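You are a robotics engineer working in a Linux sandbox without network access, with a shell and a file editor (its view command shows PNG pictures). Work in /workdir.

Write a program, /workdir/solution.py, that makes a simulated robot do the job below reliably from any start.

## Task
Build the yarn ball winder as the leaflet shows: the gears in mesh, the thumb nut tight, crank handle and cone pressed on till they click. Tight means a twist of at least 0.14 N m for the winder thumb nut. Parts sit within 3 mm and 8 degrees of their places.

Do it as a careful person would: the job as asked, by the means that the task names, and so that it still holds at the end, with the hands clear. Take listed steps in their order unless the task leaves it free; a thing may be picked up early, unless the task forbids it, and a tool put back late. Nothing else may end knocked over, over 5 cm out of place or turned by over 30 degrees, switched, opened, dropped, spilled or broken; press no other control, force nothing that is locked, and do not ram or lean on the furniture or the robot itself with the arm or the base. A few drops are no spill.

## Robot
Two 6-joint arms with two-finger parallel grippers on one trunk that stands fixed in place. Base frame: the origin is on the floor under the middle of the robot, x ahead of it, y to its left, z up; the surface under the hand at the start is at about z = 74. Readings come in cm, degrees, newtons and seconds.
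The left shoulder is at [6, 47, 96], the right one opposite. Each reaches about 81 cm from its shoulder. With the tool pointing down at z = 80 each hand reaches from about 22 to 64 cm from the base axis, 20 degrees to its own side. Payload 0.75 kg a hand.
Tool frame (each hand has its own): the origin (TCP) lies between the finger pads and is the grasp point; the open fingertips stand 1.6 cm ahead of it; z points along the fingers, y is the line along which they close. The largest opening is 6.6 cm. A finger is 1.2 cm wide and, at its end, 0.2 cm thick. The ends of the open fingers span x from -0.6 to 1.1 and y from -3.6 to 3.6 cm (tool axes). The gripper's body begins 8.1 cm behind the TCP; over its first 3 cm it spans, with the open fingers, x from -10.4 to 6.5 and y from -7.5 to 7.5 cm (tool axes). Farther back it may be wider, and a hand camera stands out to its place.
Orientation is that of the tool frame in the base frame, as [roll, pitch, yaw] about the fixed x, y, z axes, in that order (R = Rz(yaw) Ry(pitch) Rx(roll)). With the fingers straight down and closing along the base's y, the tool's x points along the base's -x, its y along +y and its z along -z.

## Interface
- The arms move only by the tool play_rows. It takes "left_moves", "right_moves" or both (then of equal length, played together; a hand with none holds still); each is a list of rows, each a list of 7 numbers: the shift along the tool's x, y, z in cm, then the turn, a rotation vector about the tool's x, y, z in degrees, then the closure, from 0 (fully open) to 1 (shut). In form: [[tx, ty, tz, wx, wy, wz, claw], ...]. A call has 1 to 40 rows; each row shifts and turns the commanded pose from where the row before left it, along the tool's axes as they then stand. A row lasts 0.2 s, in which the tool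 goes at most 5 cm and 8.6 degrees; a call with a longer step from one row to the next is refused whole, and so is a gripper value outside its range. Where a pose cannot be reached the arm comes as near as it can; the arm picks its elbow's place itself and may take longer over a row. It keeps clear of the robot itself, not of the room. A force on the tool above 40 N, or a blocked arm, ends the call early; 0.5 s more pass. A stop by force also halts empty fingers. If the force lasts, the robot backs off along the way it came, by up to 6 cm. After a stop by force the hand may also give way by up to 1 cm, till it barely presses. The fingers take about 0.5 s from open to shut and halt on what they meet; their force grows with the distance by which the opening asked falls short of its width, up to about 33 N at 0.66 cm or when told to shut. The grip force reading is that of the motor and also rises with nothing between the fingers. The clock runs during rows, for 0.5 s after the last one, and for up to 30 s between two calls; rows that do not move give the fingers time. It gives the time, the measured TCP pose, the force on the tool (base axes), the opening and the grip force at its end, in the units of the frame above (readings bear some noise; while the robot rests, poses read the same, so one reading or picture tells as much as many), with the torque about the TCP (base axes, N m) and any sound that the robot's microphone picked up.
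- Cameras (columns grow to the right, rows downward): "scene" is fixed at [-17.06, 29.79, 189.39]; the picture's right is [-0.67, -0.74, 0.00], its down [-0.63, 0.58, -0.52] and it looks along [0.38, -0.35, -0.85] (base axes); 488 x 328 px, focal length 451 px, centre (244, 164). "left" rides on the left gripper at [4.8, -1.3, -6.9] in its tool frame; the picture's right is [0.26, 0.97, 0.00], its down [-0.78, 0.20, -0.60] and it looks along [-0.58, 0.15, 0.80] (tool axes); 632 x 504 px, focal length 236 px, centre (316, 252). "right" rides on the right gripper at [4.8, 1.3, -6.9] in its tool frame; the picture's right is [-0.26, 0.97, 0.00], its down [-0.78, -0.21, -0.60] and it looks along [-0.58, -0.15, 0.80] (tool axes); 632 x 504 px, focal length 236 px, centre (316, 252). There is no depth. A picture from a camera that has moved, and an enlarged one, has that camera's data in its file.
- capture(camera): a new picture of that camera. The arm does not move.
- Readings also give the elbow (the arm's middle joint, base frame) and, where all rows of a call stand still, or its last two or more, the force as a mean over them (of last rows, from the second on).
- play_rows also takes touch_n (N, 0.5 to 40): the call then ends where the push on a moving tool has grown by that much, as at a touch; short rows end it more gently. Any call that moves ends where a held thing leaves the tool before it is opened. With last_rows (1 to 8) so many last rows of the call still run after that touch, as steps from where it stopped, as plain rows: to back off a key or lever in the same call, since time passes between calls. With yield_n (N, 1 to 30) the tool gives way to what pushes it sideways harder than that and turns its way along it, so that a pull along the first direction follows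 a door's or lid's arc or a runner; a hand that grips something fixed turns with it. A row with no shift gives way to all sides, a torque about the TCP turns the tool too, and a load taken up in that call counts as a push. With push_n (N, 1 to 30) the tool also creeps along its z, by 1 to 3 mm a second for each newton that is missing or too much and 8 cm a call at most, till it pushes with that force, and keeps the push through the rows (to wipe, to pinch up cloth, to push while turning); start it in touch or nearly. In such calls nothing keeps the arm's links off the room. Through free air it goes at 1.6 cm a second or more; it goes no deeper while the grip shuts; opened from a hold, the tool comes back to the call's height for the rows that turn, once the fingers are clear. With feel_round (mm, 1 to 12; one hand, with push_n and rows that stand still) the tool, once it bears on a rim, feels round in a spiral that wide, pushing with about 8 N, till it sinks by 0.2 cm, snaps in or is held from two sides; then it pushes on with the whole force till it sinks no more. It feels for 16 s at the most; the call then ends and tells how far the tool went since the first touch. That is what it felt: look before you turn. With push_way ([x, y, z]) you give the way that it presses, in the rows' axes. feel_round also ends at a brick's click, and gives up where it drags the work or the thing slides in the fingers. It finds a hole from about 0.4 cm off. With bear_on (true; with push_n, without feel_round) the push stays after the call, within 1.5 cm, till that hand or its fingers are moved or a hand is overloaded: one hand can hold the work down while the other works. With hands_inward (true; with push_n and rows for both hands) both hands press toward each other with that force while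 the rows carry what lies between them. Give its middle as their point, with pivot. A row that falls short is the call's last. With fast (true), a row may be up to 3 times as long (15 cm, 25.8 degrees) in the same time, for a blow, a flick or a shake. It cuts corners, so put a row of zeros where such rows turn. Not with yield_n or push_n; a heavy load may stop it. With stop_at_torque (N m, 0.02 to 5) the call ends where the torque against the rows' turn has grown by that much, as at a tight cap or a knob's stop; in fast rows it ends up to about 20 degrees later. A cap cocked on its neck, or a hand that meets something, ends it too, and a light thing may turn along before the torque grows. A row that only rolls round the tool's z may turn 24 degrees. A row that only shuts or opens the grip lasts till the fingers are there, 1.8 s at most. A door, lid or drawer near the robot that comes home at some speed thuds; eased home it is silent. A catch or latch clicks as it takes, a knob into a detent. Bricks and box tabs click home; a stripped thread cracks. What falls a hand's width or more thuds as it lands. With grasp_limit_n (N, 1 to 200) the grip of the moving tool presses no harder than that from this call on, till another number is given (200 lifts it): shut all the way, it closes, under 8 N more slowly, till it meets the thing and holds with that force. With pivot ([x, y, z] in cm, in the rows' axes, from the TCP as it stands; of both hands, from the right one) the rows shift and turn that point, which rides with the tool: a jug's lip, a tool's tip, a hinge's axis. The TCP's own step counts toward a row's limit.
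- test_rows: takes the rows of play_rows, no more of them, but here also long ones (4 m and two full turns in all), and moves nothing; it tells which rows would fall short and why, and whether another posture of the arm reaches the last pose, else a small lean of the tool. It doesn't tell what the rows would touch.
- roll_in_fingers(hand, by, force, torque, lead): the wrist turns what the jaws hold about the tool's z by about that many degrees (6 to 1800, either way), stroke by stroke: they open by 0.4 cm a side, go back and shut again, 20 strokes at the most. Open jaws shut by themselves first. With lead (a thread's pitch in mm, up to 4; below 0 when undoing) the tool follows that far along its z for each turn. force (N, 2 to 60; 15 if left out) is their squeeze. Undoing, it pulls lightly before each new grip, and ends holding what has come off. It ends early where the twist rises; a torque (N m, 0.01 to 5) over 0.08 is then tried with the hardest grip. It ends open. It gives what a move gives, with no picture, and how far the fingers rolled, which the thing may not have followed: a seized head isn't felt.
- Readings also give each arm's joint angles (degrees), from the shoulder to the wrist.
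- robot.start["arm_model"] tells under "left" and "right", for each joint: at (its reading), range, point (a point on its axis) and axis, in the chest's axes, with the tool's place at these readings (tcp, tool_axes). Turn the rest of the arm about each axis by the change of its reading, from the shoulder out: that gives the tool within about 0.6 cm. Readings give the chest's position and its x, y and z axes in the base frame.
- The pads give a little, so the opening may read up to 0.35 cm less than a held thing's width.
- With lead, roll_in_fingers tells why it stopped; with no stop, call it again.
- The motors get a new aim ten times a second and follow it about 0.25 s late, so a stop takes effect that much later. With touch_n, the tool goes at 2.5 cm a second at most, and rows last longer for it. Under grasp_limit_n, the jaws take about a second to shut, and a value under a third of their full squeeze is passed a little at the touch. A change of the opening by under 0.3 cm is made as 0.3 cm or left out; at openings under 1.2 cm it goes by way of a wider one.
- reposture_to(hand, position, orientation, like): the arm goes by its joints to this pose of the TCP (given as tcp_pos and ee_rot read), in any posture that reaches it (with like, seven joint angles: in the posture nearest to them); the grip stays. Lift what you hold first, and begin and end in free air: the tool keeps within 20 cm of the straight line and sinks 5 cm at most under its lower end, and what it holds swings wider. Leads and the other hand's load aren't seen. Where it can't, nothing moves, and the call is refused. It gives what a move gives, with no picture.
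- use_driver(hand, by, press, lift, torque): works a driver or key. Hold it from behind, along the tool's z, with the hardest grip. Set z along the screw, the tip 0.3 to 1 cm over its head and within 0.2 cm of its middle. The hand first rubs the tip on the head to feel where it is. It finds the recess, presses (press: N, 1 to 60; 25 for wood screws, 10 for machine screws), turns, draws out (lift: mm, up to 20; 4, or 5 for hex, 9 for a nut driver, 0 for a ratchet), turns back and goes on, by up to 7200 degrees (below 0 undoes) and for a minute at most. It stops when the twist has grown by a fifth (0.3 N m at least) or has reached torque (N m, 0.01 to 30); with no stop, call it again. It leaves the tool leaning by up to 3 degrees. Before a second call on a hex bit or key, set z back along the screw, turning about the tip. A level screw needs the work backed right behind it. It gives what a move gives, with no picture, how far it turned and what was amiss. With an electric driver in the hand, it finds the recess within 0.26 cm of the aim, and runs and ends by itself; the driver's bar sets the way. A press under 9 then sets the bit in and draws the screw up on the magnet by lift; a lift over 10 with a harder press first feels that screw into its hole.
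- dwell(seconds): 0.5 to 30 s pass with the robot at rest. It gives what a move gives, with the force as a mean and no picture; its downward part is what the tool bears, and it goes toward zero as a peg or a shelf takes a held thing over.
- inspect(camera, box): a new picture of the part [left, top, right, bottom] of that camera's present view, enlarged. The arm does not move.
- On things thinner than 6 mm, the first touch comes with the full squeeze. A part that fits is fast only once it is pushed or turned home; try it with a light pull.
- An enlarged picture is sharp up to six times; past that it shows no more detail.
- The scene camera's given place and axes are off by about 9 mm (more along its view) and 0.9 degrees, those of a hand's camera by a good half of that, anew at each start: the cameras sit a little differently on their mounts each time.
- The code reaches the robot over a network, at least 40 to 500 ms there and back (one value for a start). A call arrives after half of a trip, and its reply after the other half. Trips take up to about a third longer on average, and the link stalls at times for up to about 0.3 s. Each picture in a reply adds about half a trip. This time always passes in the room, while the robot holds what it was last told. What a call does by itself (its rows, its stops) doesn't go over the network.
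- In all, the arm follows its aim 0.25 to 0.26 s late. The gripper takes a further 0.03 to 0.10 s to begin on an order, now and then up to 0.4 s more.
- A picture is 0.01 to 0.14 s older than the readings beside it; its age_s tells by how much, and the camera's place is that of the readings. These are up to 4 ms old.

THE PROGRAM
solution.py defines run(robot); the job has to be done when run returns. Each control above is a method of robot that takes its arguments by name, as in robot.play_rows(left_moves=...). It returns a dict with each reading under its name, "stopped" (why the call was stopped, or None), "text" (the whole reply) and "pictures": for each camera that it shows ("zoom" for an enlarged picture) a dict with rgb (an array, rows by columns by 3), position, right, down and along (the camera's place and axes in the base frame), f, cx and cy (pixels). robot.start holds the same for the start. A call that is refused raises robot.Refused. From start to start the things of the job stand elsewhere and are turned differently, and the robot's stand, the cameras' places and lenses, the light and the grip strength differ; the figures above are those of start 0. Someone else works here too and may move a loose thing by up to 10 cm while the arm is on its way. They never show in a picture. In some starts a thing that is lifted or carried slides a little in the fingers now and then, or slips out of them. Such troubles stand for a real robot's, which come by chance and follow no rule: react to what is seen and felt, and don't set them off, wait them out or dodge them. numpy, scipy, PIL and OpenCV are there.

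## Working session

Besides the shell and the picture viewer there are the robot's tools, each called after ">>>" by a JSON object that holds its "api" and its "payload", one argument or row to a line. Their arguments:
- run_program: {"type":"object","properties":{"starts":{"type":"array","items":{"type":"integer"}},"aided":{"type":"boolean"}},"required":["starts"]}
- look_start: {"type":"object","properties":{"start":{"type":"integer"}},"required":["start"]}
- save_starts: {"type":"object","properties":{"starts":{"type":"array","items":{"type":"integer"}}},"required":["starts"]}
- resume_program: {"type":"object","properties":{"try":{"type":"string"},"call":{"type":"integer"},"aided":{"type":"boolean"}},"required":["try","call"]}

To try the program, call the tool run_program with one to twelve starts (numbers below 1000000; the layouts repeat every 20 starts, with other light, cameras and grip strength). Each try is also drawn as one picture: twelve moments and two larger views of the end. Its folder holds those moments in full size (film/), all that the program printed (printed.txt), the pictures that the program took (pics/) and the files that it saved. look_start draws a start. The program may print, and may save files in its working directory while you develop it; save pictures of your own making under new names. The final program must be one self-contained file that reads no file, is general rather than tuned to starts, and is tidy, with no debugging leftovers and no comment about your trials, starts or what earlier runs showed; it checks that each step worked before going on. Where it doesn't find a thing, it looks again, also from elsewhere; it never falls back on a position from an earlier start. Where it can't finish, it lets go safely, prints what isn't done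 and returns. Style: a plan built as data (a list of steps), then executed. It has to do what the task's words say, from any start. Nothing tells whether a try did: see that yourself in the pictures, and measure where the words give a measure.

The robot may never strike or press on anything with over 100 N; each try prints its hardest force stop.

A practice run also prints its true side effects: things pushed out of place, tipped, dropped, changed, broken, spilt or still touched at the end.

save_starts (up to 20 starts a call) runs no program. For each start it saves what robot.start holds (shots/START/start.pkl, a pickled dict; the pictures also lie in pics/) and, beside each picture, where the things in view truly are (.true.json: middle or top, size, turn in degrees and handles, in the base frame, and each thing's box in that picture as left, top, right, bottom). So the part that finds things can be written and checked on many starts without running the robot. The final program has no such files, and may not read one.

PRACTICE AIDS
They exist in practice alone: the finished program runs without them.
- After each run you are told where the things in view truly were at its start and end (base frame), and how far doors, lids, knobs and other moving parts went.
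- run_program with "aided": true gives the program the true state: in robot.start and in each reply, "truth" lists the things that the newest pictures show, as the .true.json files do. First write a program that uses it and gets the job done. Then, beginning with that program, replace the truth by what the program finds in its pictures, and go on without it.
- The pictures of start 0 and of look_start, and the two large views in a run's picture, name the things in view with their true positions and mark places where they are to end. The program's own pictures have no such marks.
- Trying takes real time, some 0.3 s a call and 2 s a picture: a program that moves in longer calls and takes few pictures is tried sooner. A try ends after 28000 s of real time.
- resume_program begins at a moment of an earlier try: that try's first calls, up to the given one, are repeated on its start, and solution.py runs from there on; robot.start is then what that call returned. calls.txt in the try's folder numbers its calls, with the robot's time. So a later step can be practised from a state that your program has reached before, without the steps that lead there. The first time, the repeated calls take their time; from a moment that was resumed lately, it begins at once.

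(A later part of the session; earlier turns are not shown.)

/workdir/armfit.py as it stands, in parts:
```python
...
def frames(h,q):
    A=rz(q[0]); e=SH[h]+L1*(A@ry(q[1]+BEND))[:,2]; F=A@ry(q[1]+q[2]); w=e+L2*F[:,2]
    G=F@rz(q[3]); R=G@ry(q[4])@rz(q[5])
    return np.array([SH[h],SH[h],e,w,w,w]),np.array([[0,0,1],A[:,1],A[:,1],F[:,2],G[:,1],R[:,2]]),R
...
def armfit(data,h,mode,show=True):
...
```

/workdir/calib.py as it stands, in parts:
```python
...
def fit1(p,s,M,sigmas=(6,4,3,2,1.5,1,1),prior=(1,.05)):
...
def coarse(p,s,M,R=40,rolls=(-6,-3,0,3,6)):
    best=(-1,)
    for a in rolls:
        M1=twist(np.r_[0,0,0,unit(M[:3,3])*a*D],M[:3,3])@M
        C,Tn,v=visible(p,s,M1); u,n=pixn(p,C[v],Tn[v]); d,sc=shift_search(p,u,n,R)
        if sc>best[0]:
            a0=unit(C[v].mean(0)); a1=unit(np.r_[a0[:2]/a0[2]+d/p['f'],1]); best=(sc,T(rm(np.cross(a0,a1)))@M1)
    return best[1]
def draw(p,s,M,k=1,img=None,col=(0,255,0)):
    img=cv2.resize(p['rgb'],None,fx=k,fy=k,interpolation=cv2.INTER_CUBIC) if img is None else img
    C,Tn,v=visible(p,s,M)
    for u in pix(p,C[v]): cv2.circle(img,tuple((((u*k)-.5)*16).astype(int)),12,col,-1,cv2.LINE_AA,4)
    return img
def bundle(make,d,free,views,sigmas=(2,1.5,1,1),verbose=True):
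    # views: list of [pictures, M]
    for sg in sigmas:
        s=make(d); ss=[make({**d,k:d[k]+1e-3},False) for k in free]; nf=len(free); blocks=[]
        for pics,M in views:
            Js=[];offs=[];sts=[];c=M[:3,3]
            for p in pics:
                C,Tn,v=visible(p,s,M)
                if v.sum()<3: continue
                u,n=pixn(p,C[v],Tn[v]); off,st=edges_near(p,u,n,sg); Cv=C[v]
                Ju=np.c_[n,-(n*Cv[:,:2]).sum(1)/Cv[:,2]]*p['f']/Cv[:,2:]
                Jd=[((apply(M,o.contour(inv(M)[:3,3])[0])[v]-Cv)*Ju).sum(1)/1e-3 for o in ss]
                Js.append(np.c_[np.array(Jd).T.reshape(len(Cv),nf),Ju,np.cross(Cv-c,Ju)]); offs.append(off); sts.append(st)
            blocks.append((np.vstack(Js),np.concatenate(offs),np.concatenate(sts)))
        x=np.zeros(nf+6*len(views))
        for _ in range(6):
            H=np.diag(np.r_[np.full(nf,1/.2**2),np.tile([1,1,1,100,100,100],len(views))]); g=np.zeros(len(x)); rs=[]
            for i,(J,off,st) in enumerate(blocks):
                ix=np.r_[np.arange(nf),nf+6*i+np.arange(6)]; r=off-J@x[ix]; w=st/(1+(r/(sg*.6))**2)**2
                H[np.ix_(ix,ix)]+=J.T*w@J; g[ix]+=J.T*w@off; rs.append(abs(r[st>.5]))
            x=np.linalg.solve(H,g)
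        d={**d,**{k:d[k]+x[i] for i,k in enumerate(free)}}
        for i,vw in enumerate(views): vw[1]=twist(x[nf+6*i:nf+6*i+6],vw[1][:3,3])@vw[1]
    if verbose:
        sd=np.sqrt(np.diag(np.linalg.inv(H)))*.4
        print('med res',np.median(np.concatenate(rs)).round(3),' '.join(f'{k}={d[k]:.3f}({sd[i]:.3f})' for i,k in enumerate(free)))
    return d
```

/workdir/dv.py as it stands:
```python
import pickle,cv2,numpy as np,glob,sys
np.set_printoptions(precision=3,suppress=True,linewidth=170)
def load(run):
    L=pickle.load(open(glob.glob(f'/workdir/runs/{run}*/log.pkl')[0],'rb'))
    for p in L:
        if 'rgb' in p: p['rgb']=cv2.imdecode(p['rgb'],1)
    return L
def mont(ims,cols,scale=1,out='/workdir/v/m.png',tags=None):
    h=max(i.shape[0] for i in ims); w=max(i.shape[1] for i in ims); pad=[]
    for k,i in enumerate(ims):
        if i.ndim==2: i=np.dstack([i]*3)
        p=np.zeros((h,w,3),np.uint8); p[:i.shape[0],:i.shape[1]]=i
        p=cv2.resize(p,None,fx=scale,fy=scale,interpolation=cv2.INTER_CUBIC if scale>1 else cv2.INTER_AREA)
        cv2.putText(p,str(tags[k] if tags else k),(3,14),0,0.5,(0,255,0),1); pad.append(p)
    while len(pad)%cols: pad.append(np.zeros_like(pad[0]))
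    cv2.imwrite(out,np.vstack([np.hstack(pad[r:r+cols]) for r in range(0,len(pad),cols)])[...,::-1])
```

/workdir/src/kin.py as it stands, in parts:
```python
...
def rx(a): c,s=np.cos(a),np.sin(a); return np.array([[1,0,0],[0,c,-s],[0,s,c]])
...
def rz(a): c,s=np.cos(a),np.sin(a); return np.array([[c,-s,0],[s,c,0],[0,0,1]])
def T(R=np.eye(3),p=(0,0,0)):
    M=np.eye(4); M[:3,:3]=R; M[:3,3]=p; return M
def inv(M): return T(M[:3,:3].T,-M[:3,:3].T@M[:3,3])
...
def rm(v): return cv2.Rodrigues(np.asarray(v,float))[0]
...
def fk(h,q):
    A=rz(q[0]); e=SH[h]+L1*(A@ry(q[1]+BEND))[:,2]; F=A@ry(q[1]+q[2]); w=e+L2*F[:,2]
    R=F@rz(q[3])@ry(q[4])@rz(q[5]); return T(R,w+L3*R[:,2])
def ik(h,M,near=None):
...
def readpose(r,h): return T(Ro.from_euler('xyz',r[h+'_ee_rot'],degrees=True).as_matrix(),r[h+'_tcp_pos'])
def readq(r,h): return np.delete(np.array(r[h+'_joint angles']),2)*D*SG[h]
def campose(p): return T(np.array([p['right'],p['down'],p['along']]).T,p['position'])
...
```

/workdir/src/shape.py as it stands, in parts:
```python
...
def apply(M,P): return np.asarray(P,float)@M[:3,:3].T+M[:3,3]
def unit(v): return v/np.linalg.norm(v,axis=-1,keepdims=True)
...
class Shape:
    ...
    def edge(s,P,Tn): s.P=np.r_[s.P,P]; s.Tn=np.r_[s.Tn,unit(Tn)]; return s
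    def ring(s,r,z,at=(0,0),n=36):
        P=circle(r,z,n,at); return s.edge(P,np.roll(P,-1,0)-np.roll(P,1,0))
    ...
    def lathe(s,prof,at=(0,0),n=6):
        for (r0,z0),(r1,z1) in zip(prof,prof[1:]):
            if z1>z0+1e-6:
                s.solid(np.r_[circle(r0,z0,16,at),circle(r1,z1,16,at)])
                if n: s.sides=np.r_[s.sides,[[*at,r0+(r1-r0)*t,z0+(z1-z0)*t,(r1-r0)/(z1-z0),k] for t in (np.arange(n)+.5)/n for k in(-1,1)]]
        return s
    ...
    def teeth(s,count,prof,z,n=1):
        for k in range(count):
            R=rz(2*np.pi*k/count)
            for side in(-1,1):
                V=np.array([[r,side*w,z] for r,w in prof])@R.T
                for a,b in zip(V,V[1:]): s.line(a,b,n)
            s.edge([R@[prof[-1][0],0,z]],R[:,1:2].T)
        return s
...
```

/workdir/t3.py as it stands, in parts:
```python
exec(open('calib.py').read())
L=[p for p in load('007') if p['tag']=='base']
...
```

```bash
cd /workdir; cat > t4.py <<'E'
exec(open('armfit.py').read())
L=[p for p in load('007') if p['tag']=='base']
d,vs=pickle.load(open('base2.pkl','rb')); data=[(L[i],M) for i,M in vs if i not in(5,6)]
for mode in('','c','cp'): x,e,qs,tg=armfit(data,'right',mode)
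x,e,qs,tg=armfit(data,'right','')
prev=None
for (p,M),a,q,t in zip(data,e,qs,tg):
    P,A,R=frames('right',q); c=campose(p)[:3,3]
    J=np.c_[np.cross(A,c-P)*D,A].T; W=1/np.array([.03,.03,.03,.1,.1,.1])
    dq=np.linalg.solve(J.T*W**2@J+np.eye(6),J.T*W**2@-a)
    print(dq.round(2),(q/D).round(0),((p['qc']['right']-q)/D).round(1),t[3:5].round(2), (R.T@a[3:]).round(2))
E
python3 t4.py
```

```text
 rms [0.103 0.058 0.059 0.113 0.257 0.077] 
 base [ 48.118 -12.     -1.565] off [ 0.34  -0.135  0.199  0.699 -0.821  1.042] cam [-0.586 -0.431  0.396  0.129 -0.476 -0.073] 
 comp [0. 0. 0. 0. 0. 0.] play [0. 0. 0. 0. 0. 0.] scale -0.0025951072839994495
c rms [0.101 0.056 0.046 0.1   0.252 0.08 ] 
 base [ 48.157 -12.09   -1.567] off [ 0.229 -0.127 -0.661  0.727 -0.901  1.027] cam [-0.585 -0.467  0.471  0.139 -0.486 -0.079] 
 comp [-0.    -0.001  0.282 -0.159 -0.516 -1.417] play [0. 0. 0. 0. 0. 0.] scale -0.007656782386791365
cp rms [0.1   0.056 0.046 0.105 0.254 0.075] 
 base [ 48.168 -12.105  -1.567] off [ 0.208 -0.038 -0.213  0.728 -0.902  1.026] cam [-0.584 -0.472  0.477  0.142 -0.482 -0.077] 
 comp [-0.    -0.001  0.293 -0.135 -0.21  -0.006] play [ 0.    -0.086 -0.483 -0.007 -0.063 -0.248] scale -0.008048140184804608
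 rms [0.103 0.058 0.059 0.113 0.257 0.077] 
 base [ 48.118 -12.     -1.565] off [ 0.34  -0.135  0.199  0.699 -0.821  1.042] cam [-0.586 -0.431  0.396  0.129 -0.476 -0.073] 
 comp [0. 0. 0. 0. 0. 0.] play [0. 0. 0. 0. 0. 0.] scale -0.0025951072839994495
[-0.3   0.81 -1.09  0.47  0.84  0.08] [  27.   32.   67.   21.   77. -116.] [-0.2  0.5 -0.3  0.8 -0.4 -0.4] [-0.29  0.02] [ 0.25  0.63 -0.38]
[ 0.01 -0.04  0.08 -0.06 -0.06  0.08] [ 62.  33.  79. -37.  74. 108.] [ 0.1 -0.6  0.3  0.3 -0.1  0.1] [ 0.42 -0.12] [ 0.05  0.04 -0.03]
[-0.19  0.43 -0.65  0.26  0.58 -0.12] [27. 34. 65. 16. 84. 89.] [ 0.2  0.3  0.2  0.6 -0.2 -0.2] [-0.13 -0.04] [-0.33 -0.29 -0.03]
[-0.18 -0.07 -0.29  0.49  0.08 -0.6 ] [ 72.   8. 122. -59.  52. 107.] [ 0.2 -0.8  0.2  0.3 -0.6 -0.1] [ 0.39 -0.2 ] [-0.09 -0.24 -0.06]
[ 0.08 -0.35  0.7  -0.12 -0.49  0.13] [ 48.  38.  52. -11.  90. 112.] [-0.  -0.   0.1  0.6 -0.3  0.2] [ 0.18 -0.02] [0.22 0.05 0.01]
[ 0.07 -0.13  0.21 -0.12 -0.17  0.04] [41. 24. 78. -5. 65. 81.] [ 0.  -1.2  0.3  0.4 -0.3  0.3] [0.11 0.16] [0.08 0.1  0.08]
[ 0.11  0.08 -0.1  -0.1   0.07  0.12] [ 56.  24.  75. -19.  77.  85.] [-0.3  0.4 -0.4  0.1 -0.1 -0.1] [0.27 0.04] [-0.03  0.09  0.01]
[-0.01  0.01  0.03  0.01 -0.08 -0.08] [ 34.  28.  76.   9.  71. -50.] [-0.   0.4  0.3  0.4 -0.3 -0.5] [-0.14  0.1 ] [-0.03  0.03  0.07]
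[-0.06 -0.09  0.11  0.08 -0.03 -0.11] [ 28.  11.  98.  17.  52. -56.] [-0.1 -1.   0.6  0.6 -0.6 -0.2] [-0.19  0.25] [0.   0.05 0.  ]
[ 0.17  0.15 -0.21 -0.26  0.2   0.21] [ 51.  31.  62. -17.  82. -70.] [-0.1 -0.3  0.5  0.2 -0.6 -0.1] [0.15 0.06] [ 0.   -0.27 -0.03]
[-0.04  0.15 -0.26  0.09  0.14  0.04] [34. 41. 47. 10. 94. 42.] [-0.2 -0.3  0.9  0.7 -0.8 -0.1] [-0.08  0.02] [ 0.05 -0.08 -0.05]
[-0.04  0.12 -0.28  0.05  0.26 -0.05] [42. 32. 61. -8. 83.  5.] [-0.1 -1.4  0.4  0.5 -0.2 -0.2] [0.1  0.11] [ 0.03 -0.11 -0.02]
[ 0.13 -0.25  0.38 -0.14 -0.29  0.08] [40. 26. 71.  2. 76. 40.] [-0.3 -1.3  0.4  0.5 -0.4  0.1] [0.02 0.13] [0.01 0.2  0.09]
[ 0.04  0.1  -0.09 -0.16  0.13  0.19] [ 58.  26.  98. -46.  52. 105.] [ 0.1 -0.4  0.7 -0.1 -0.5  0.6] [ 0.37 -0.07] [-0.08  0.16 -0.05]
[ 0.1  -0.23  0.44 -0.07 -0.45 -0.01] [39. 17. 91.  4. 59.  7.] [-0.1 -0.9 -0.6  0.7  0.4 -0.5] [-0.03  0.22] [-0.02  0.24  0.12]
[-0.31 -0.02  0.    0.51 -0.25 -0.7 ] [ 53.   8. 118. -35.  31.  67.] [ 0.1 -0.9  0.3  0.3 -0.4 -0. ] [0.2  0.19] [ 0.19 -0.15  0.01]
[ 0.08 -0.31  0.5  -0.13 -0.39  0.06] [37. 15. 90.  4. 59. -5.] [-0.1  0.2 -0.2  0.8 -0.1 -0.6] [-0.04  0.25] [-0.11  0.19  0.08]
[ 0.2   0.65 -1.   -0.31  0.6   0.06] [ 57.  48.  40. -24.  96. -59.] [-0.1 -0.2  0.3  0.5 -0.1 -0.1] [ 0.24 -0.01] [ 0.04 -0.37 -0.06]
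[ 0.19 -0.41  0.83 -0.23 -0.65  0.25] [44. 44. 52. -6. 93. 84.] [-0.1 -2.2  1.7  0.5 -0.9  0.3] [ 0.14 -0.1 ] [ 0.26  0.29 -0.04]
[ 0.07 -0.06  0.04 -0.05 -0.06  0.1 ] [ 37.  44.  42.   4. 100.  46.] [-0.2 -1.7  1.5  0.6 -0.8 -0.5] [ 0.   -0.03] [ 0.01  0.1  -0.04]
[-0.12  0.   -0.2   0.25  0.13 -0.35] [ 63.  25. 104. -57.  58. 104.] [ 0.1 -1.2  0.6 -0.1 -0.5  0.3] [ 0.41 -0.23] [-0.14 -0.15 -0.  ]
[ 0.03  0.03 -0.1  -0.02  0.03  0.07] [41. 36. 53. -4. 93. 78.] [-0.1 -0.2  0.8  0.4 -0.6 -0.1] [ 0.1  -0.01] [ 0.03  0.03 -0.05]
[-0.23  1.05 -2.21  0.49  1.2  -0.08] [ 39.  59.  19.   4. 120. 146.] [-0.3 -3.4  7.   0.7 -3.7 -0.2] [-0.01 -0.26] [-0.51 -0.03  0.21]
[-0.27 -0.05 -0.08  0.3  -0.09 -0.45] [ 60.  17. 111. -49.  46.  87.] [ 0.  -1.1  0.7  0.1 -0.7 -0. ] [ 0.33 -0.06] [ 0.03 -0.18 -0.04]
```

```bash
cd /workdir; cat > parts0.py <<'E'
def spacer(d,hulls=True):
    R,H,c=d['R'],d['H'],d['c']
    return Shape(hulls).lathe([(R,c),(R,H-c),(R-c,H)],n=4).ring(R,c).ring(R,H-c).ring(R-c,H).ring(d['r'],H,n=24).ring(d['r2'],H-d['c2'],n=24)
def nut(d,hulls=True):
    R,H=d['R'],d['H']
    return Shape(hulls).lathe([(R,0),(R,H)],n=5).ring(R,0.05,n=48).ring(d['Rt'],H,n=48).ring(d['r'],H,n=24)
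def small(d,hulls=True):
    s=Shape(hulls).lathe([(d['r0'],0),(d['r0'],d['t'])],n=0).teeth(15,[(d['r0'],d['w0']),(2.8,d['w1']),(d['R'],d['w2'])],d['t'])
    s.lathe([(d['rc'],d['t']),(d['rc'],d['hc']),(d['rs'],d['hc']),(d['rs'],d['H']-d['c']),(d['rt'],d['H'])],n=4)
    return s.ring(d['rc'],d['hc']).ring(d['rc'],d['t']).ring(d['rs'],d['hc'],n=24).ring(d['rt'],d['H'])
def large(d,hulls=True):
    s=Shape(hulls).lathe([(d['r0'],0),(d['r0'],d['t'])],n=0).teeth(d['N'],[(d['r0'],d['w0']),(6.37,d['w1']),(d['R'],d['w2'])],d['t'])
    s.lathe([(d['rc'],d['t']),(d['rc'],d['hc'])],n=6).ring(d['rc'],d['hc']).ring(d['rc'],d['t']).ring(d['rh'],d['hc'],n=16)
    at=(d['px'],d['py'])
    s.lathe([(d['rw'],d['t']),(d['rw'],d['hw']),(d['rp'],d['hw']),(d['rp'],d['H']-.1)],at,n=4).ring(d['rw'],d['hw'],at,20).ring(d['rp']-.08,d['H'],at,8)
    return s
def crank(d,hulls=True):
    prof=[(d['r0'],0),(d['r1'],d['z1']),(d['r2'],d['z2']),(d['r3'],d['H'])]
    return Shape(hulls).lathe(prof,n=12).ring(d['r0'],0).ring(d['r1'],d['z1']).ring(d['r3'],d['H']).ring(d['rb'],0,n=16)
def cone(d,hulls=True):
    prof=[(d['R'],0),(d['R'],d['t']),(d['r1'],d['t']),(d['r2'],d['z2']),(d['r3'],d['z3']),(d['r4'],d['z4']),(d['r4'],d['z5']),(d['r5'],d['H'])]
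    return Shape(hulls).lathe(prof,n=8).ring(d['R'],0,n=60).ring(d['R'],d['t'],n=60).ring(d['r1'],d['t']).ring(d['r2'],d['z2']).ring(d['r5'],d['H']).ring(d['rb'],0)
E
cat > t5.py <<'E'
exec(open('armfit.py').read()); exec(open('parts0.py').read())
L7=load('007'); L8=load('008')
d,vs=pickle.load(open('base2.pkl','rb')); Lb=[p for p in L7 if p['tag']=='base']; data=[(Lb[i],M) for i,M in vs if i not in(5,6)]
x,*_=armfit(data,'right','')
def truecam(p):
    Tc=inv(readpose(p['read'],'right'))@campose(p); q=ik('right',readpose(p['read'],'right'),readq(p['read'],'right'))
    return fk('right',q+x[3:9]*D)@Tc@T(rm(x[12:15]*D),x[9:12])
def go(L,name,make,d,fixed,W,phases=(0,),k=None):
    ps=[p for p in L if p['tag']==name]; views=[]; s=make(d)
    for a,b in zip(ps[::2],ps[1::2]):
        best=(-1,)
        for ph in phases:
            M=coarse(b,s,inv(truecam(b))@W@T(rz(ph*D)),70,(0,)); M,sc=fit1(b,s,M,(8,6,4,3,2),(.5,.01))
            if sc>best[0]: best=(sc,M,ph)
        views.append([[b],best[1]]); print(name,best[0],best[2],(truecam(b)@best[1])[:3,3])
    d=bundle(make,d,[k for k in d if k not in fixed],views,(6,5,4,3,2,1.5,1.5,1))
    for v in views: Wv=truecam(v[0][0])@v[1]; print('   ',Wv[:3,3],Wv[:3,2])
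    out=[]
    for v in views[:3]:
        im=draw(v[0][0],make(d),v[1],2); c=pix(v[0][0],apply(v[1],[[0,0,d['H']/3]]))[0]*2; c=np.clip(c,280,[1264-280,1008-280]).astype(int); out.append(im[c[1]-280:c[1]+280,c[0]-280:c[0]+280])
    return out
def lying(c,yaw,tilt,H): 
    R=rz(yaw*D)@rx(tilt*D); return T(R,np.array(c)-R[:,2]*H/2)
if __name__=='__main__':
  ims=go(L7,'brass spacer',spacer,dict(R=1.1,H=1,c=.08,r=.5,r2=.43,c2=.07),['R'],T(p=[35.4,-11.2,74]))
  ims+=go(L7,'winder thumb nut',nut,dict(R=1.37,H=1.25,Rt=1.34,r=.45),['R'],T(p=[34.9,-16.9,74]))
  ims+=go(L7,'small gear',small,dict(r0=2.35,t=1,w0=.28,w1=.26,R=3.1875,w2=.09,rc=1.5,hc=2.2,rs=1,H=4,c=.2,rt=.87),['R'],T(p=[32.4,.2,74]),(87,87+6,87+12,87+18))
  mont(ims,3,.9)
E
python3 t5.py
```

```text
 rms [0.103 0.058 0.059 0.113 0.257 0.077] 
 base [ 48.118 -12.     -1.565] off [ 0.34  -0.135  0.199  0.699 -0.821  1.042] cam [-0.586 -0.431  0.396  0.129 -0.476 -0.073] 
 comp [0. 0. 0. 0. 0. 0.] play [0. 0. 0. 0. 0. 0.] scale -0.0025951072839994495
brass spacer 0.76610506 0 [ 35.142 -10.952  74.003]
brass spacer 0.8562991 0 [ 35.123 -11.099  73.985]
brass spacer 0.80220187 0 [ 35.005 -10.852  74.008]
med res 0.102 H=1.004(0.004) c=0.070(0.001) r=0.506(0.001) r2=0.430(0.080) c2=0.070(0.080)
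    [ 35.146 -10.953  73.931] [-0.04  -0.022  0.999]
    [ 35.152 -11.05   73.915] [-0.004  0.001  1.   ]
    [ 35.04  -10.866  73.937] [-0.007  0.002  1.   ]
winder thumb nut 0.349228 0 [ 34.654 -16.632  74.652]
winder thumb nut 0.37503466 0 [ 34.746 -16.758  73.974]
winder thumb nut 0.3650044 0 [ 34.601 -16.621  74.107]
med res 0.896 H=1.276(0.009) Rt=1.369(0.003) r=0.460(0.002)
    [ 34.865 -16.66   74.45 ] [-0.206 -0.     0.979]
    [ 34.787 -16.661  73.814] [0.008 0.016 1.   ]
    [ 34.63  -16.627  74.   ] [-0.053  0.012  0.998]
small gear 0.2771384 99 [31.881  0.508 74.951]
small gear 0.43494478 87 [31.917  0.295 73.923]
small gear 0.37040207 99 [31.894  0.671 73.919]
med res 0.383 r0=2.351(0.080) t=0.964(0.046) w0=0.313(0.046) w1=0.310(0.046) w2=0.107(0.047) rc=1.607(0.003) hc=2.160(0.045) rs=0.987(0.003) H=4.062(0.046) c=0.189(0.010) rt=0.856(0.002)
    [32.076  0.682 74.904] [-0.053 -0.08   0.996]
    [32.066  0.501 73.753] [-0.002  0.     1.   ]
    [32.071  0.523 73.768] [-0.022  0.006  1.   ]
```

View /workdir/v/m.png

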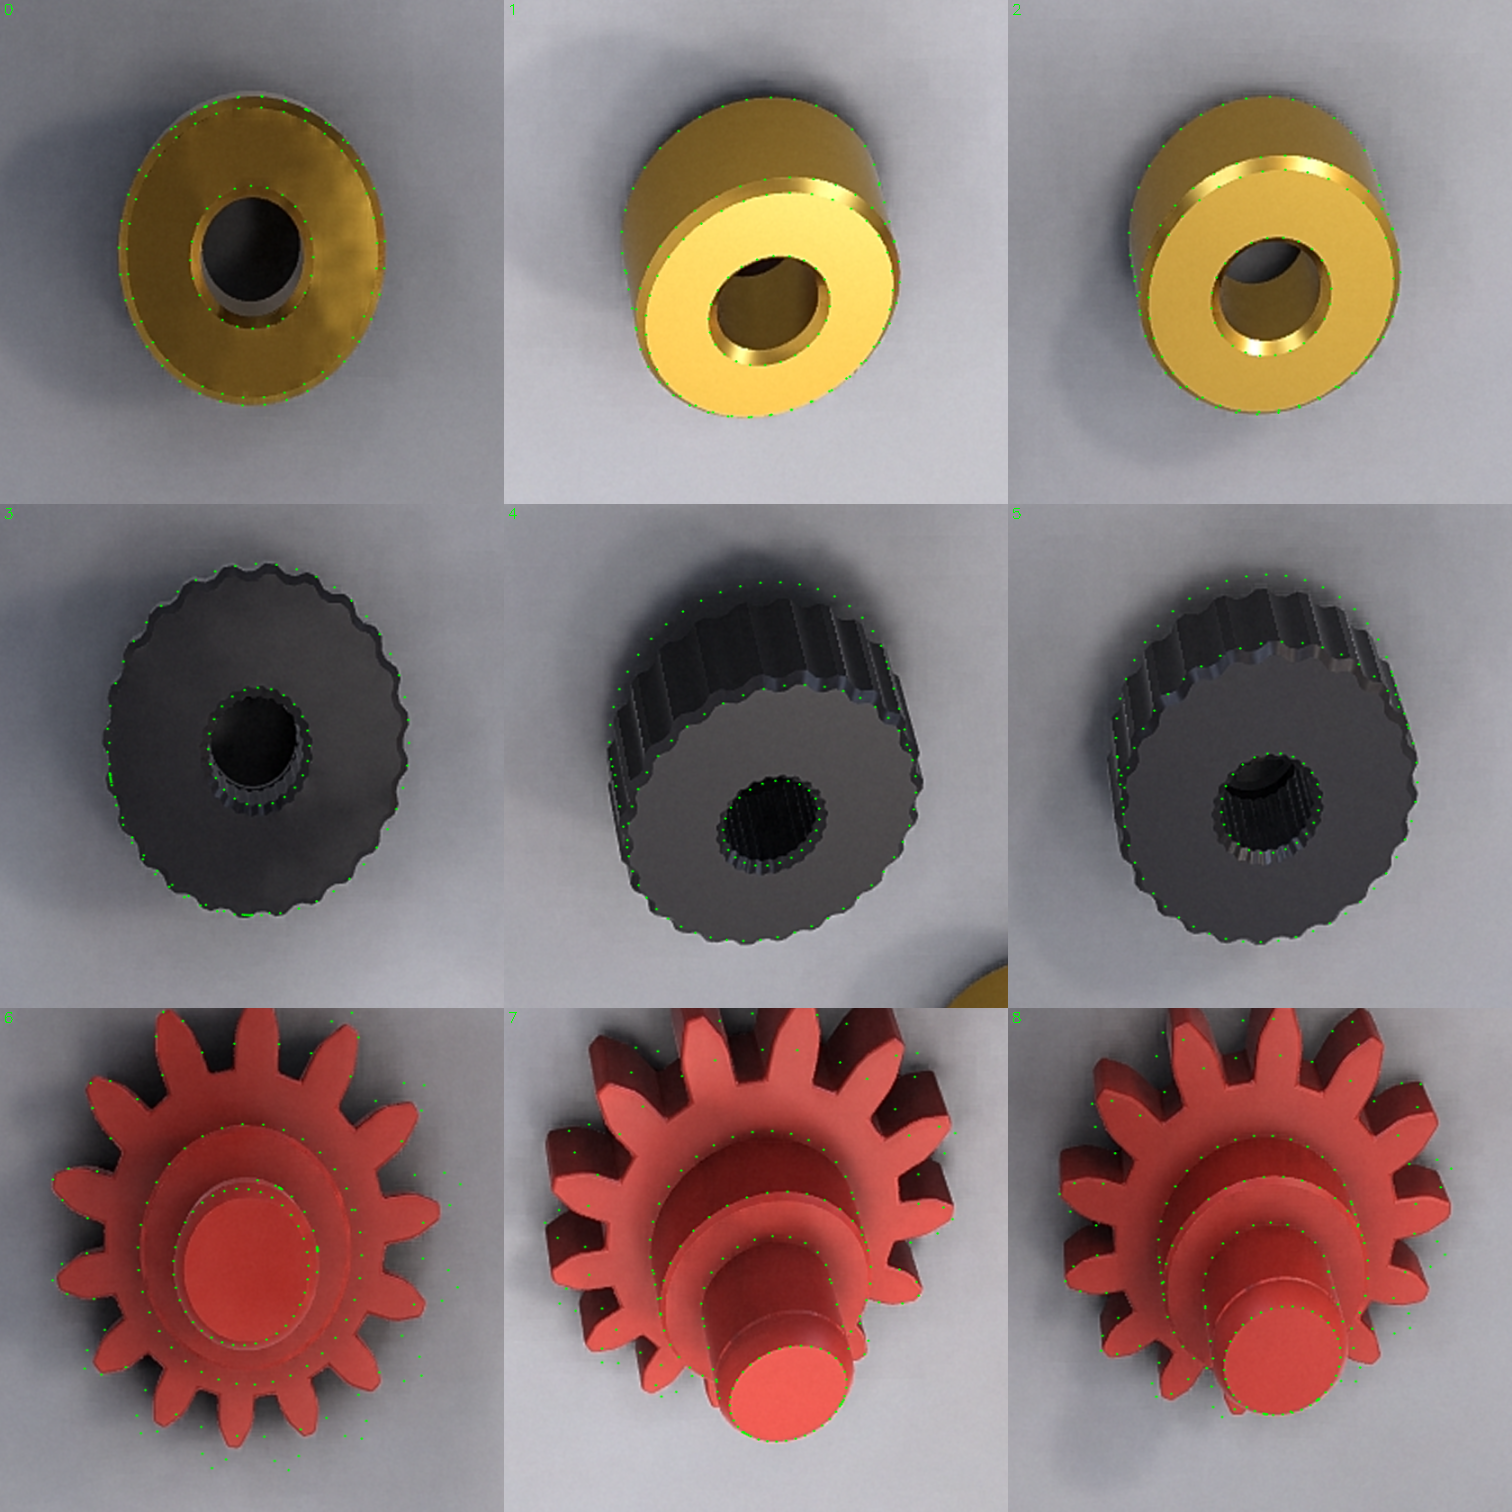

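```bash
cd /workdir; python3 - <<'E'
s=open('calib.py').read()
s=s.replace("for pics,M in views:","for pics,M,*_ in views:")
s=s.replace("                H[np.ix_(ix,ix)]+=J.T*w@J;","""                if len(views[i])>2:
                    M,M0=views[i][1],views[i][2]; up=views[i][3]; e=np.r_[M0[:3,3]-M[:3,3],np.cross(M[:3,2],M0[:3,2])]; I=np.zeros((6,6))
                    I[:3,:3]=np.outer(up,up)*(.4/.04)**2
                    I[3:,3:]=((np.eye(3)-np.outer(up,up)) if abs(M0[:3,2]@up)>.9 else np.outer(unit(np.cross(up,M0[:3,2])),unit(np.cross(up,M0[:3,2])))*.02)*(.4/.003)**2
                    H[np.ix_(ix[nf:],ix[nf:])]+=I; g[ix[nf:]]+=I@e
                H[np.ix_(ix,ix)]+=J.T*w@J;""")
open('calib.py','w').write(s)
s=open('parts0.py').read()
s=s.replace("teeth(15,[(d['r0'],d['w0']),(2.8,d['w1']),(d['R'],d['w2'])],d['t'])","teeth(14,[(d['r0'],d['w0']),(2.6,d['w3']),(2.85,d['w1']),(d['R'],d['w2'])],d['t'])")
s=s.replace("teeth(d['N'],[(d['r0'],d['w0']),(6.37,d['w1'])","teeth(32,[(d['r0'],d['w0']),(6.2,d['w3']),(6.45,d['w1'])")
s=s.replace("[(d['r0'],0),(d['r0'],d['t'])],n=0)","[(d['r0']-.1,0),(d['r0']-.1,d['t'])],n=0)")
s=s.replace(".ring(d['rt'],d['H'])\n",".ring(d['rt'],d['H']).ring(d['rs'],d['H']-d['c'])\n")
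s+='''
def knurl(s,r,a,z):
    t=(np.arange(96)+.5)*2*np.pi/96; f=lambda t:np.c_[(r+a*np.cos(24*t))*np.cos(t),(r+a*np.cos(24*t))*np.sin(t),0*t+z]
    return s.edge(f(t),f(t+1e-3)-f(t))
def nut(d,hulls=True):
    R,H,a=d['R'],d['H'],d['a']
    s=Shape(hulls).lathe([(R-a,.08),(R-a,H-.08)],n=0).ring(d['r'],H,n=24)
    knurl(s,R,a,d['c']); knurl(s,R,a,H-d['c']); knurl(s,d['Rt'],a,H)
    return s
'''
open('parts0.py','w').write(s)
s=open('t5.py').read()
s=s.replace("views.append([[b],best[1]])","views.append([[b],best[1],inv(truecam(b))@W,truecam(b)[2,:3]])").replace("(8,6,4,3,2),(.5,.01))","(8,6,4,3,2),(.03,.002))")
s=s[:s.index("if __name__")]
open('t5.py','w').write(s)
E
cat > t6.py <<'E'
exec(open('t5.py').read())
ims=go(L7,'winder thumb nut',nut,dict(R=1.365,H=1.25,Rt=1.3,r=.48,a=.03,c=.07),[],T(p=[34.9,-16.9,73.95]),np.arange(0,15,2.5))
ims+=go(L7,'small gear',small,dict(r0=2.28,t=1,w0=.28,w3=.3,w1=.25,R=3.15,w2=.09,rc=1.6,hc=2.2,rs=1,H=4,c=.3,rt=.85),['R'],T(p=[32.4,.2,73.95]),np.arange(87,87+25,2.6))
ims+=go(L8,'large gear',large,dict(r0=5.88,t=1,w0=.36,w3=.33,w1=.25,R=6.75,w2=.12,rc=1.5,hc=2.8,rh=.48,px=4.5,py=0,rw=.7,hw=1.2,rp=.25,H=3.4),['R'],T(p=[49.3,-37.3,73.95]),(-15,-17,-13,-15+5.6,-15-5.6))
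mont(ims,3,.9)
E
python3 t6.py
```

```text
 rms [0.103 0.058 0.059 0.113 0.257 0.077] 
 base [ 48.118 -12.     -1.565] off [ 0.34  -0.135  0.199  0.699 -0.821  1.042] cam [-0.586 -0.431  0.396  0.129 -0.476 -0.073] 
 comp [0. 0. 0. 0. 0. 0.] play [0. 0. 0. 0. 0. 0.] scale -0.0025951072839994495
winder thumb nut 0.54290503 10.0 [ 34.646 -16.652  74.469]
winder thumb nut 0.6221346 7.5 [ 34.635 -16.938  74.245]
winder thumb nut 0.43712828 10.0 [ 34.719 -16.711  73.91 ]
med res 0.101 R=1.438(0.002) H=0.882(0.004) Rt=1.438(0.002) r=0.537(0.002) a=0.031(0.000) c=0.000(0.002)
    [ 34.739 -16.632  73.933] [0.    0.001 1.   ]
    [ 34.885 -16.492  73.969] [-0.002  0.     1.   ]
    [ 34.814 -16.754  73.956] [-0.002  0.004  1.   ]
small gear 0.5938559 87.0 [31.986  0.478 74.018]
small gear 0.61679673 110.39999999999995 [32.024  0.417 73.895]
small gear 0.59034497 87.0 [31.95   0.568 73.885]
med res 0.175 r0=2.279(0.080) t=0.860(0.022) w0=0.300(0.040) w3=0.324(0.040) w1=0.268(0.040) w2=0.104(0.040) rc=1.611(0.002) hc=2.008(0.022) rs=1.020(0.002) H=3.897(0.022) c=0.356(0.006) rt=0.859(0.002)
    [32.014  0.474 74.01 ] [-0.     0.002  1.   ]
    [32.072  0.514 73.903] [-0.002 -0.     1.   ]
    [32.006  0.542 73.932] [-0.003  0.001  1.   ]
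large gear 0.8137773 -13 [ 49.364 -36.847  73.911]
large gear 0.80856305 -15 [ 49.387 -36.87   73.89 ]
large gear 0.8327523 -15 [ 49.196 -36.905  73.92 ]
large gear 0.7979701 -15 [ 49.364 -36.872  74.005]
large gear 0.7982867 -13 [ 49.424 -36.817  73.859]
large gear 0.8171222 -15 [ 49.34  -36.747  73.893]
med res 0.099 r0=5.876(0.080) t=0.987(0.015) w0=0.309(0.040) w3=0.321(0.040) w1=0.272(0.040) w2=0.100(0.040) rc=1.492(0.002) hc=2.739(0.015) rh=0.410(0.002) px=4.433(0.004) py=-0.003(0.003) rw=0.693(0.003) hw=1.213(0.016) rp=0.285(0.004) H=3.406(0.017)
    [ 49.361 -36.857  73.953] [-0.005  0.001  1.   ]
    [ 49.382 -36.893  73.929] [-0.002 -0.     1.   ]
    [ 49.191 -36.903  73.952] [-0.002  0.003  1.   ]
    [ 49.346 -36.876  74.029] [-0.008  0.     1.   ]
    [ 49.428 -36.842  73.895] [-0.001  0.     1.   ]
    [ 49.333 -36.718  73.937] [-0.005  0.002  1.   ]
```

View /workdir/v/m.png

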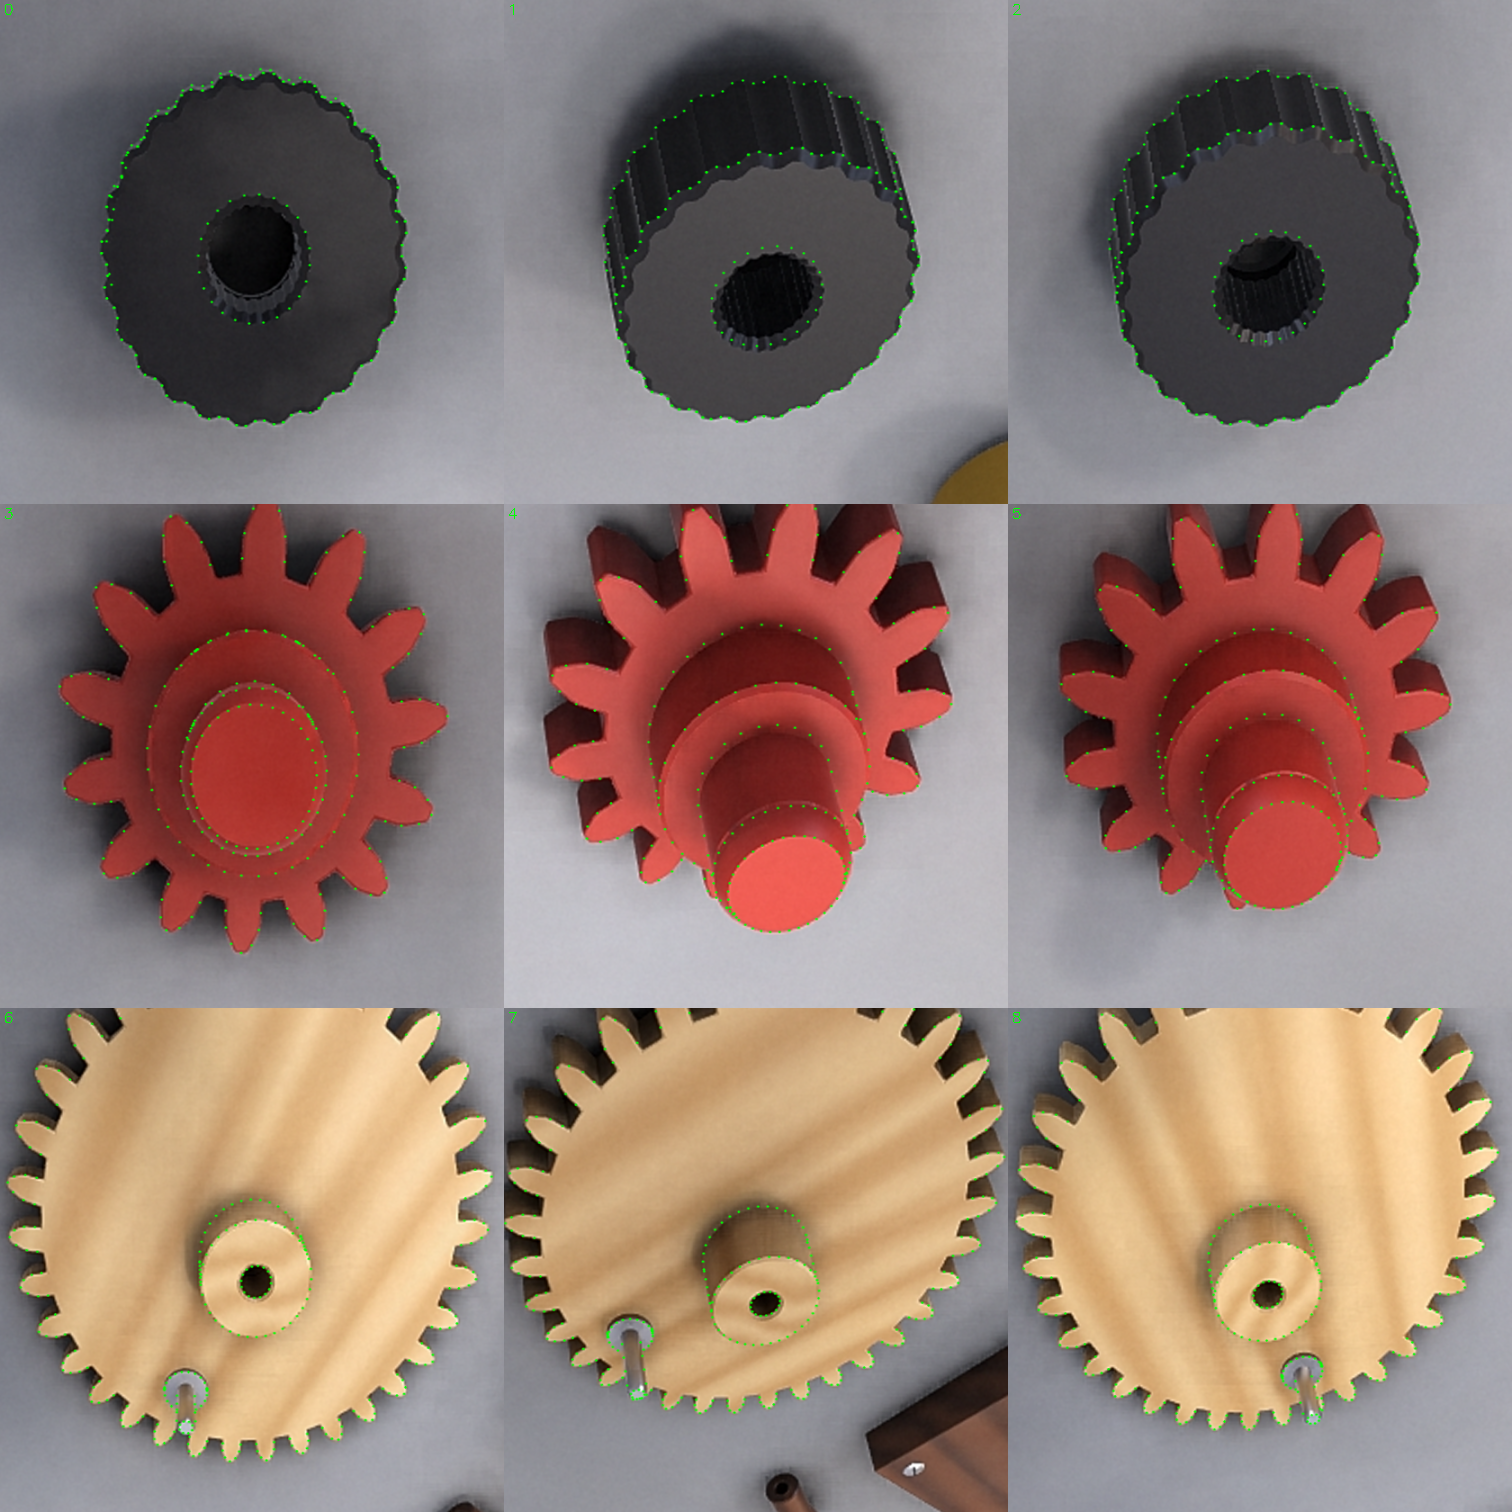

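```bash
cd /workdir; cat >> parts0.py <<'E'
def nut(d,hulls=True):
    R,H,a=d['R'],d['H'],d['a']
    s=Shape(hulls).lathe([(R-a,d['z0']),(R-a,d['z1'])],n=0).ring(d['r'],H,n=24)
    knurl(s,R,a,d['z0']); knurl(s,R,a,d['z1']); knurl(s,d['Rt'],a,H)
    return s
E
cat > t6.py <<'E'
exec(open('t5.py').read())
ims=go(L7,'winder thumb nut',nut,dict(R=1.37,H=1.3,Rt=1.29,r=.5,a=.03,z0=.38,z1=1.22),['R','H'],T(p=[34.9,-16.9,73.95]),np.arange(0,15,1.5))
ims+=go(L8,'crank handle',crank,dict(r0=.8,r1=.75,z1=2.4,r2=.95,z2=4.2,r3=.55,H=4.9,rb=.35),['H'],lying([57.8,-24.6,74.85],-36+90,88,4.9))
ims+=go(L8,'winding cone',cone,dict(R=3.5,t=.4,r1=2.1,r2=2,z2=2,r3=1.5,z3=8.2,r4=1.65,z4=8.5,z5=8.9,r5=1.4,H=9.2,rb=1.1),['R'],lying([33.3,-42.6,76.55],-90+90,102,9.2))
mont(ims,3,.9)
E
python3 t6.py
```

```text
 rms [0.103 0.058 0.059 0.113 0.257 0.077] 
 base [ 48.118 -12.     -1.565] off [ 0.34  -0.135  0.199  0.699 -0.821  1.042] cam [-0.586 -0.431  0.396  0.129 -0.476 -0.073] 
 comp [0. 0. 0. 0. 0. 0.] play [0. 0. 0. 0. 0. 0.] scale -0.0025951072839994495
winder thumb nut 0.59789455 9.0 [ 34.646 -16.652  74.399]
winder thumb nut 0.76194304 9.0 [ 34.617 -16.964  74.232]
winder thumb nut 0.6455357 9.0 [ 34.402 -16.59   74.317]
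med res 0.143 Rt=1.305(0.001) r=0.511(0.001) a=0.030(0.000) z0=0.377(0.003) z1=1.225(0.002)
    [ 34.658 -16.671  74.344] [-0.002 -0.001  1.   ]
    [ 34.637 -16.933  74.184] [-0.004 -0.     1.   ]
    [ 34.44  -16.609  74.253] [-0.005  0.005  1.   ]
crank handle 0.10623 0 [ 56.62  -22.366  75.122]
crank handle 0.08386118 0 [ 53.968 -23.062  74.366]
crank handle 0.12058865 0 [ 54.283 -23.55   74.176]
crank handle 0.2130233 0 [ 54.161 -23.104  75.276]
med res 0.361 r0=0.877(0.012) r1=0.914(0.008) z1=2.498(0.012) r2=0.902(0.007) z2=4.254(0.016) r3=0.585(0.005) rb=0.442(0.055)
    [ 56.539 -22.445  74.762] [ 0.895 -0.445  0.039]
    [ 53.071 -24.381  74.775] [ 0.915 -0.375  0.146]
    [ 54.034 -22.778  74.761] [ 0.713 -0.701  0.018]
    [ 54.07  -22.794  74.762] [ 0.886 -0.462 -0.047]
winding cone 0.06136253 0 [ 32.834 -34.968  78.86 ]
winding cone 0.088896975 0 [ 33.948 -37.543  78.917]
winding cone 0.099974446 0 [ 33.077 -37.901  77.739]
winding cone 0.1935035 0 [ 32.495 -38.777  78.168]
med res 0.732 t=0.001(0.013) r1=2.291(0.008) r2=1.933(0.012) z2=1.174(0.022) r3=1.669(0.018) z3=8.371(0.062) r4=1.779(0.015) z4=8.708(0.070) z5=9.259(0.023) r5=1.379(0.020) H=9.417(0.020) rb=1.120(0.013)
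    [ 33.472 -34.553  77.485] [ 0.012 -0.956 -0.292]
    [ 34.003 -36.474  77.501] [ 0.126 -0.935 -0.331]
    [ 33.125 -37.736  77.532] [-0.002 -0.983 -0.184]
    [ 32.753 -39.818  77.551] [-0.026 -0.969 -0.244]
```

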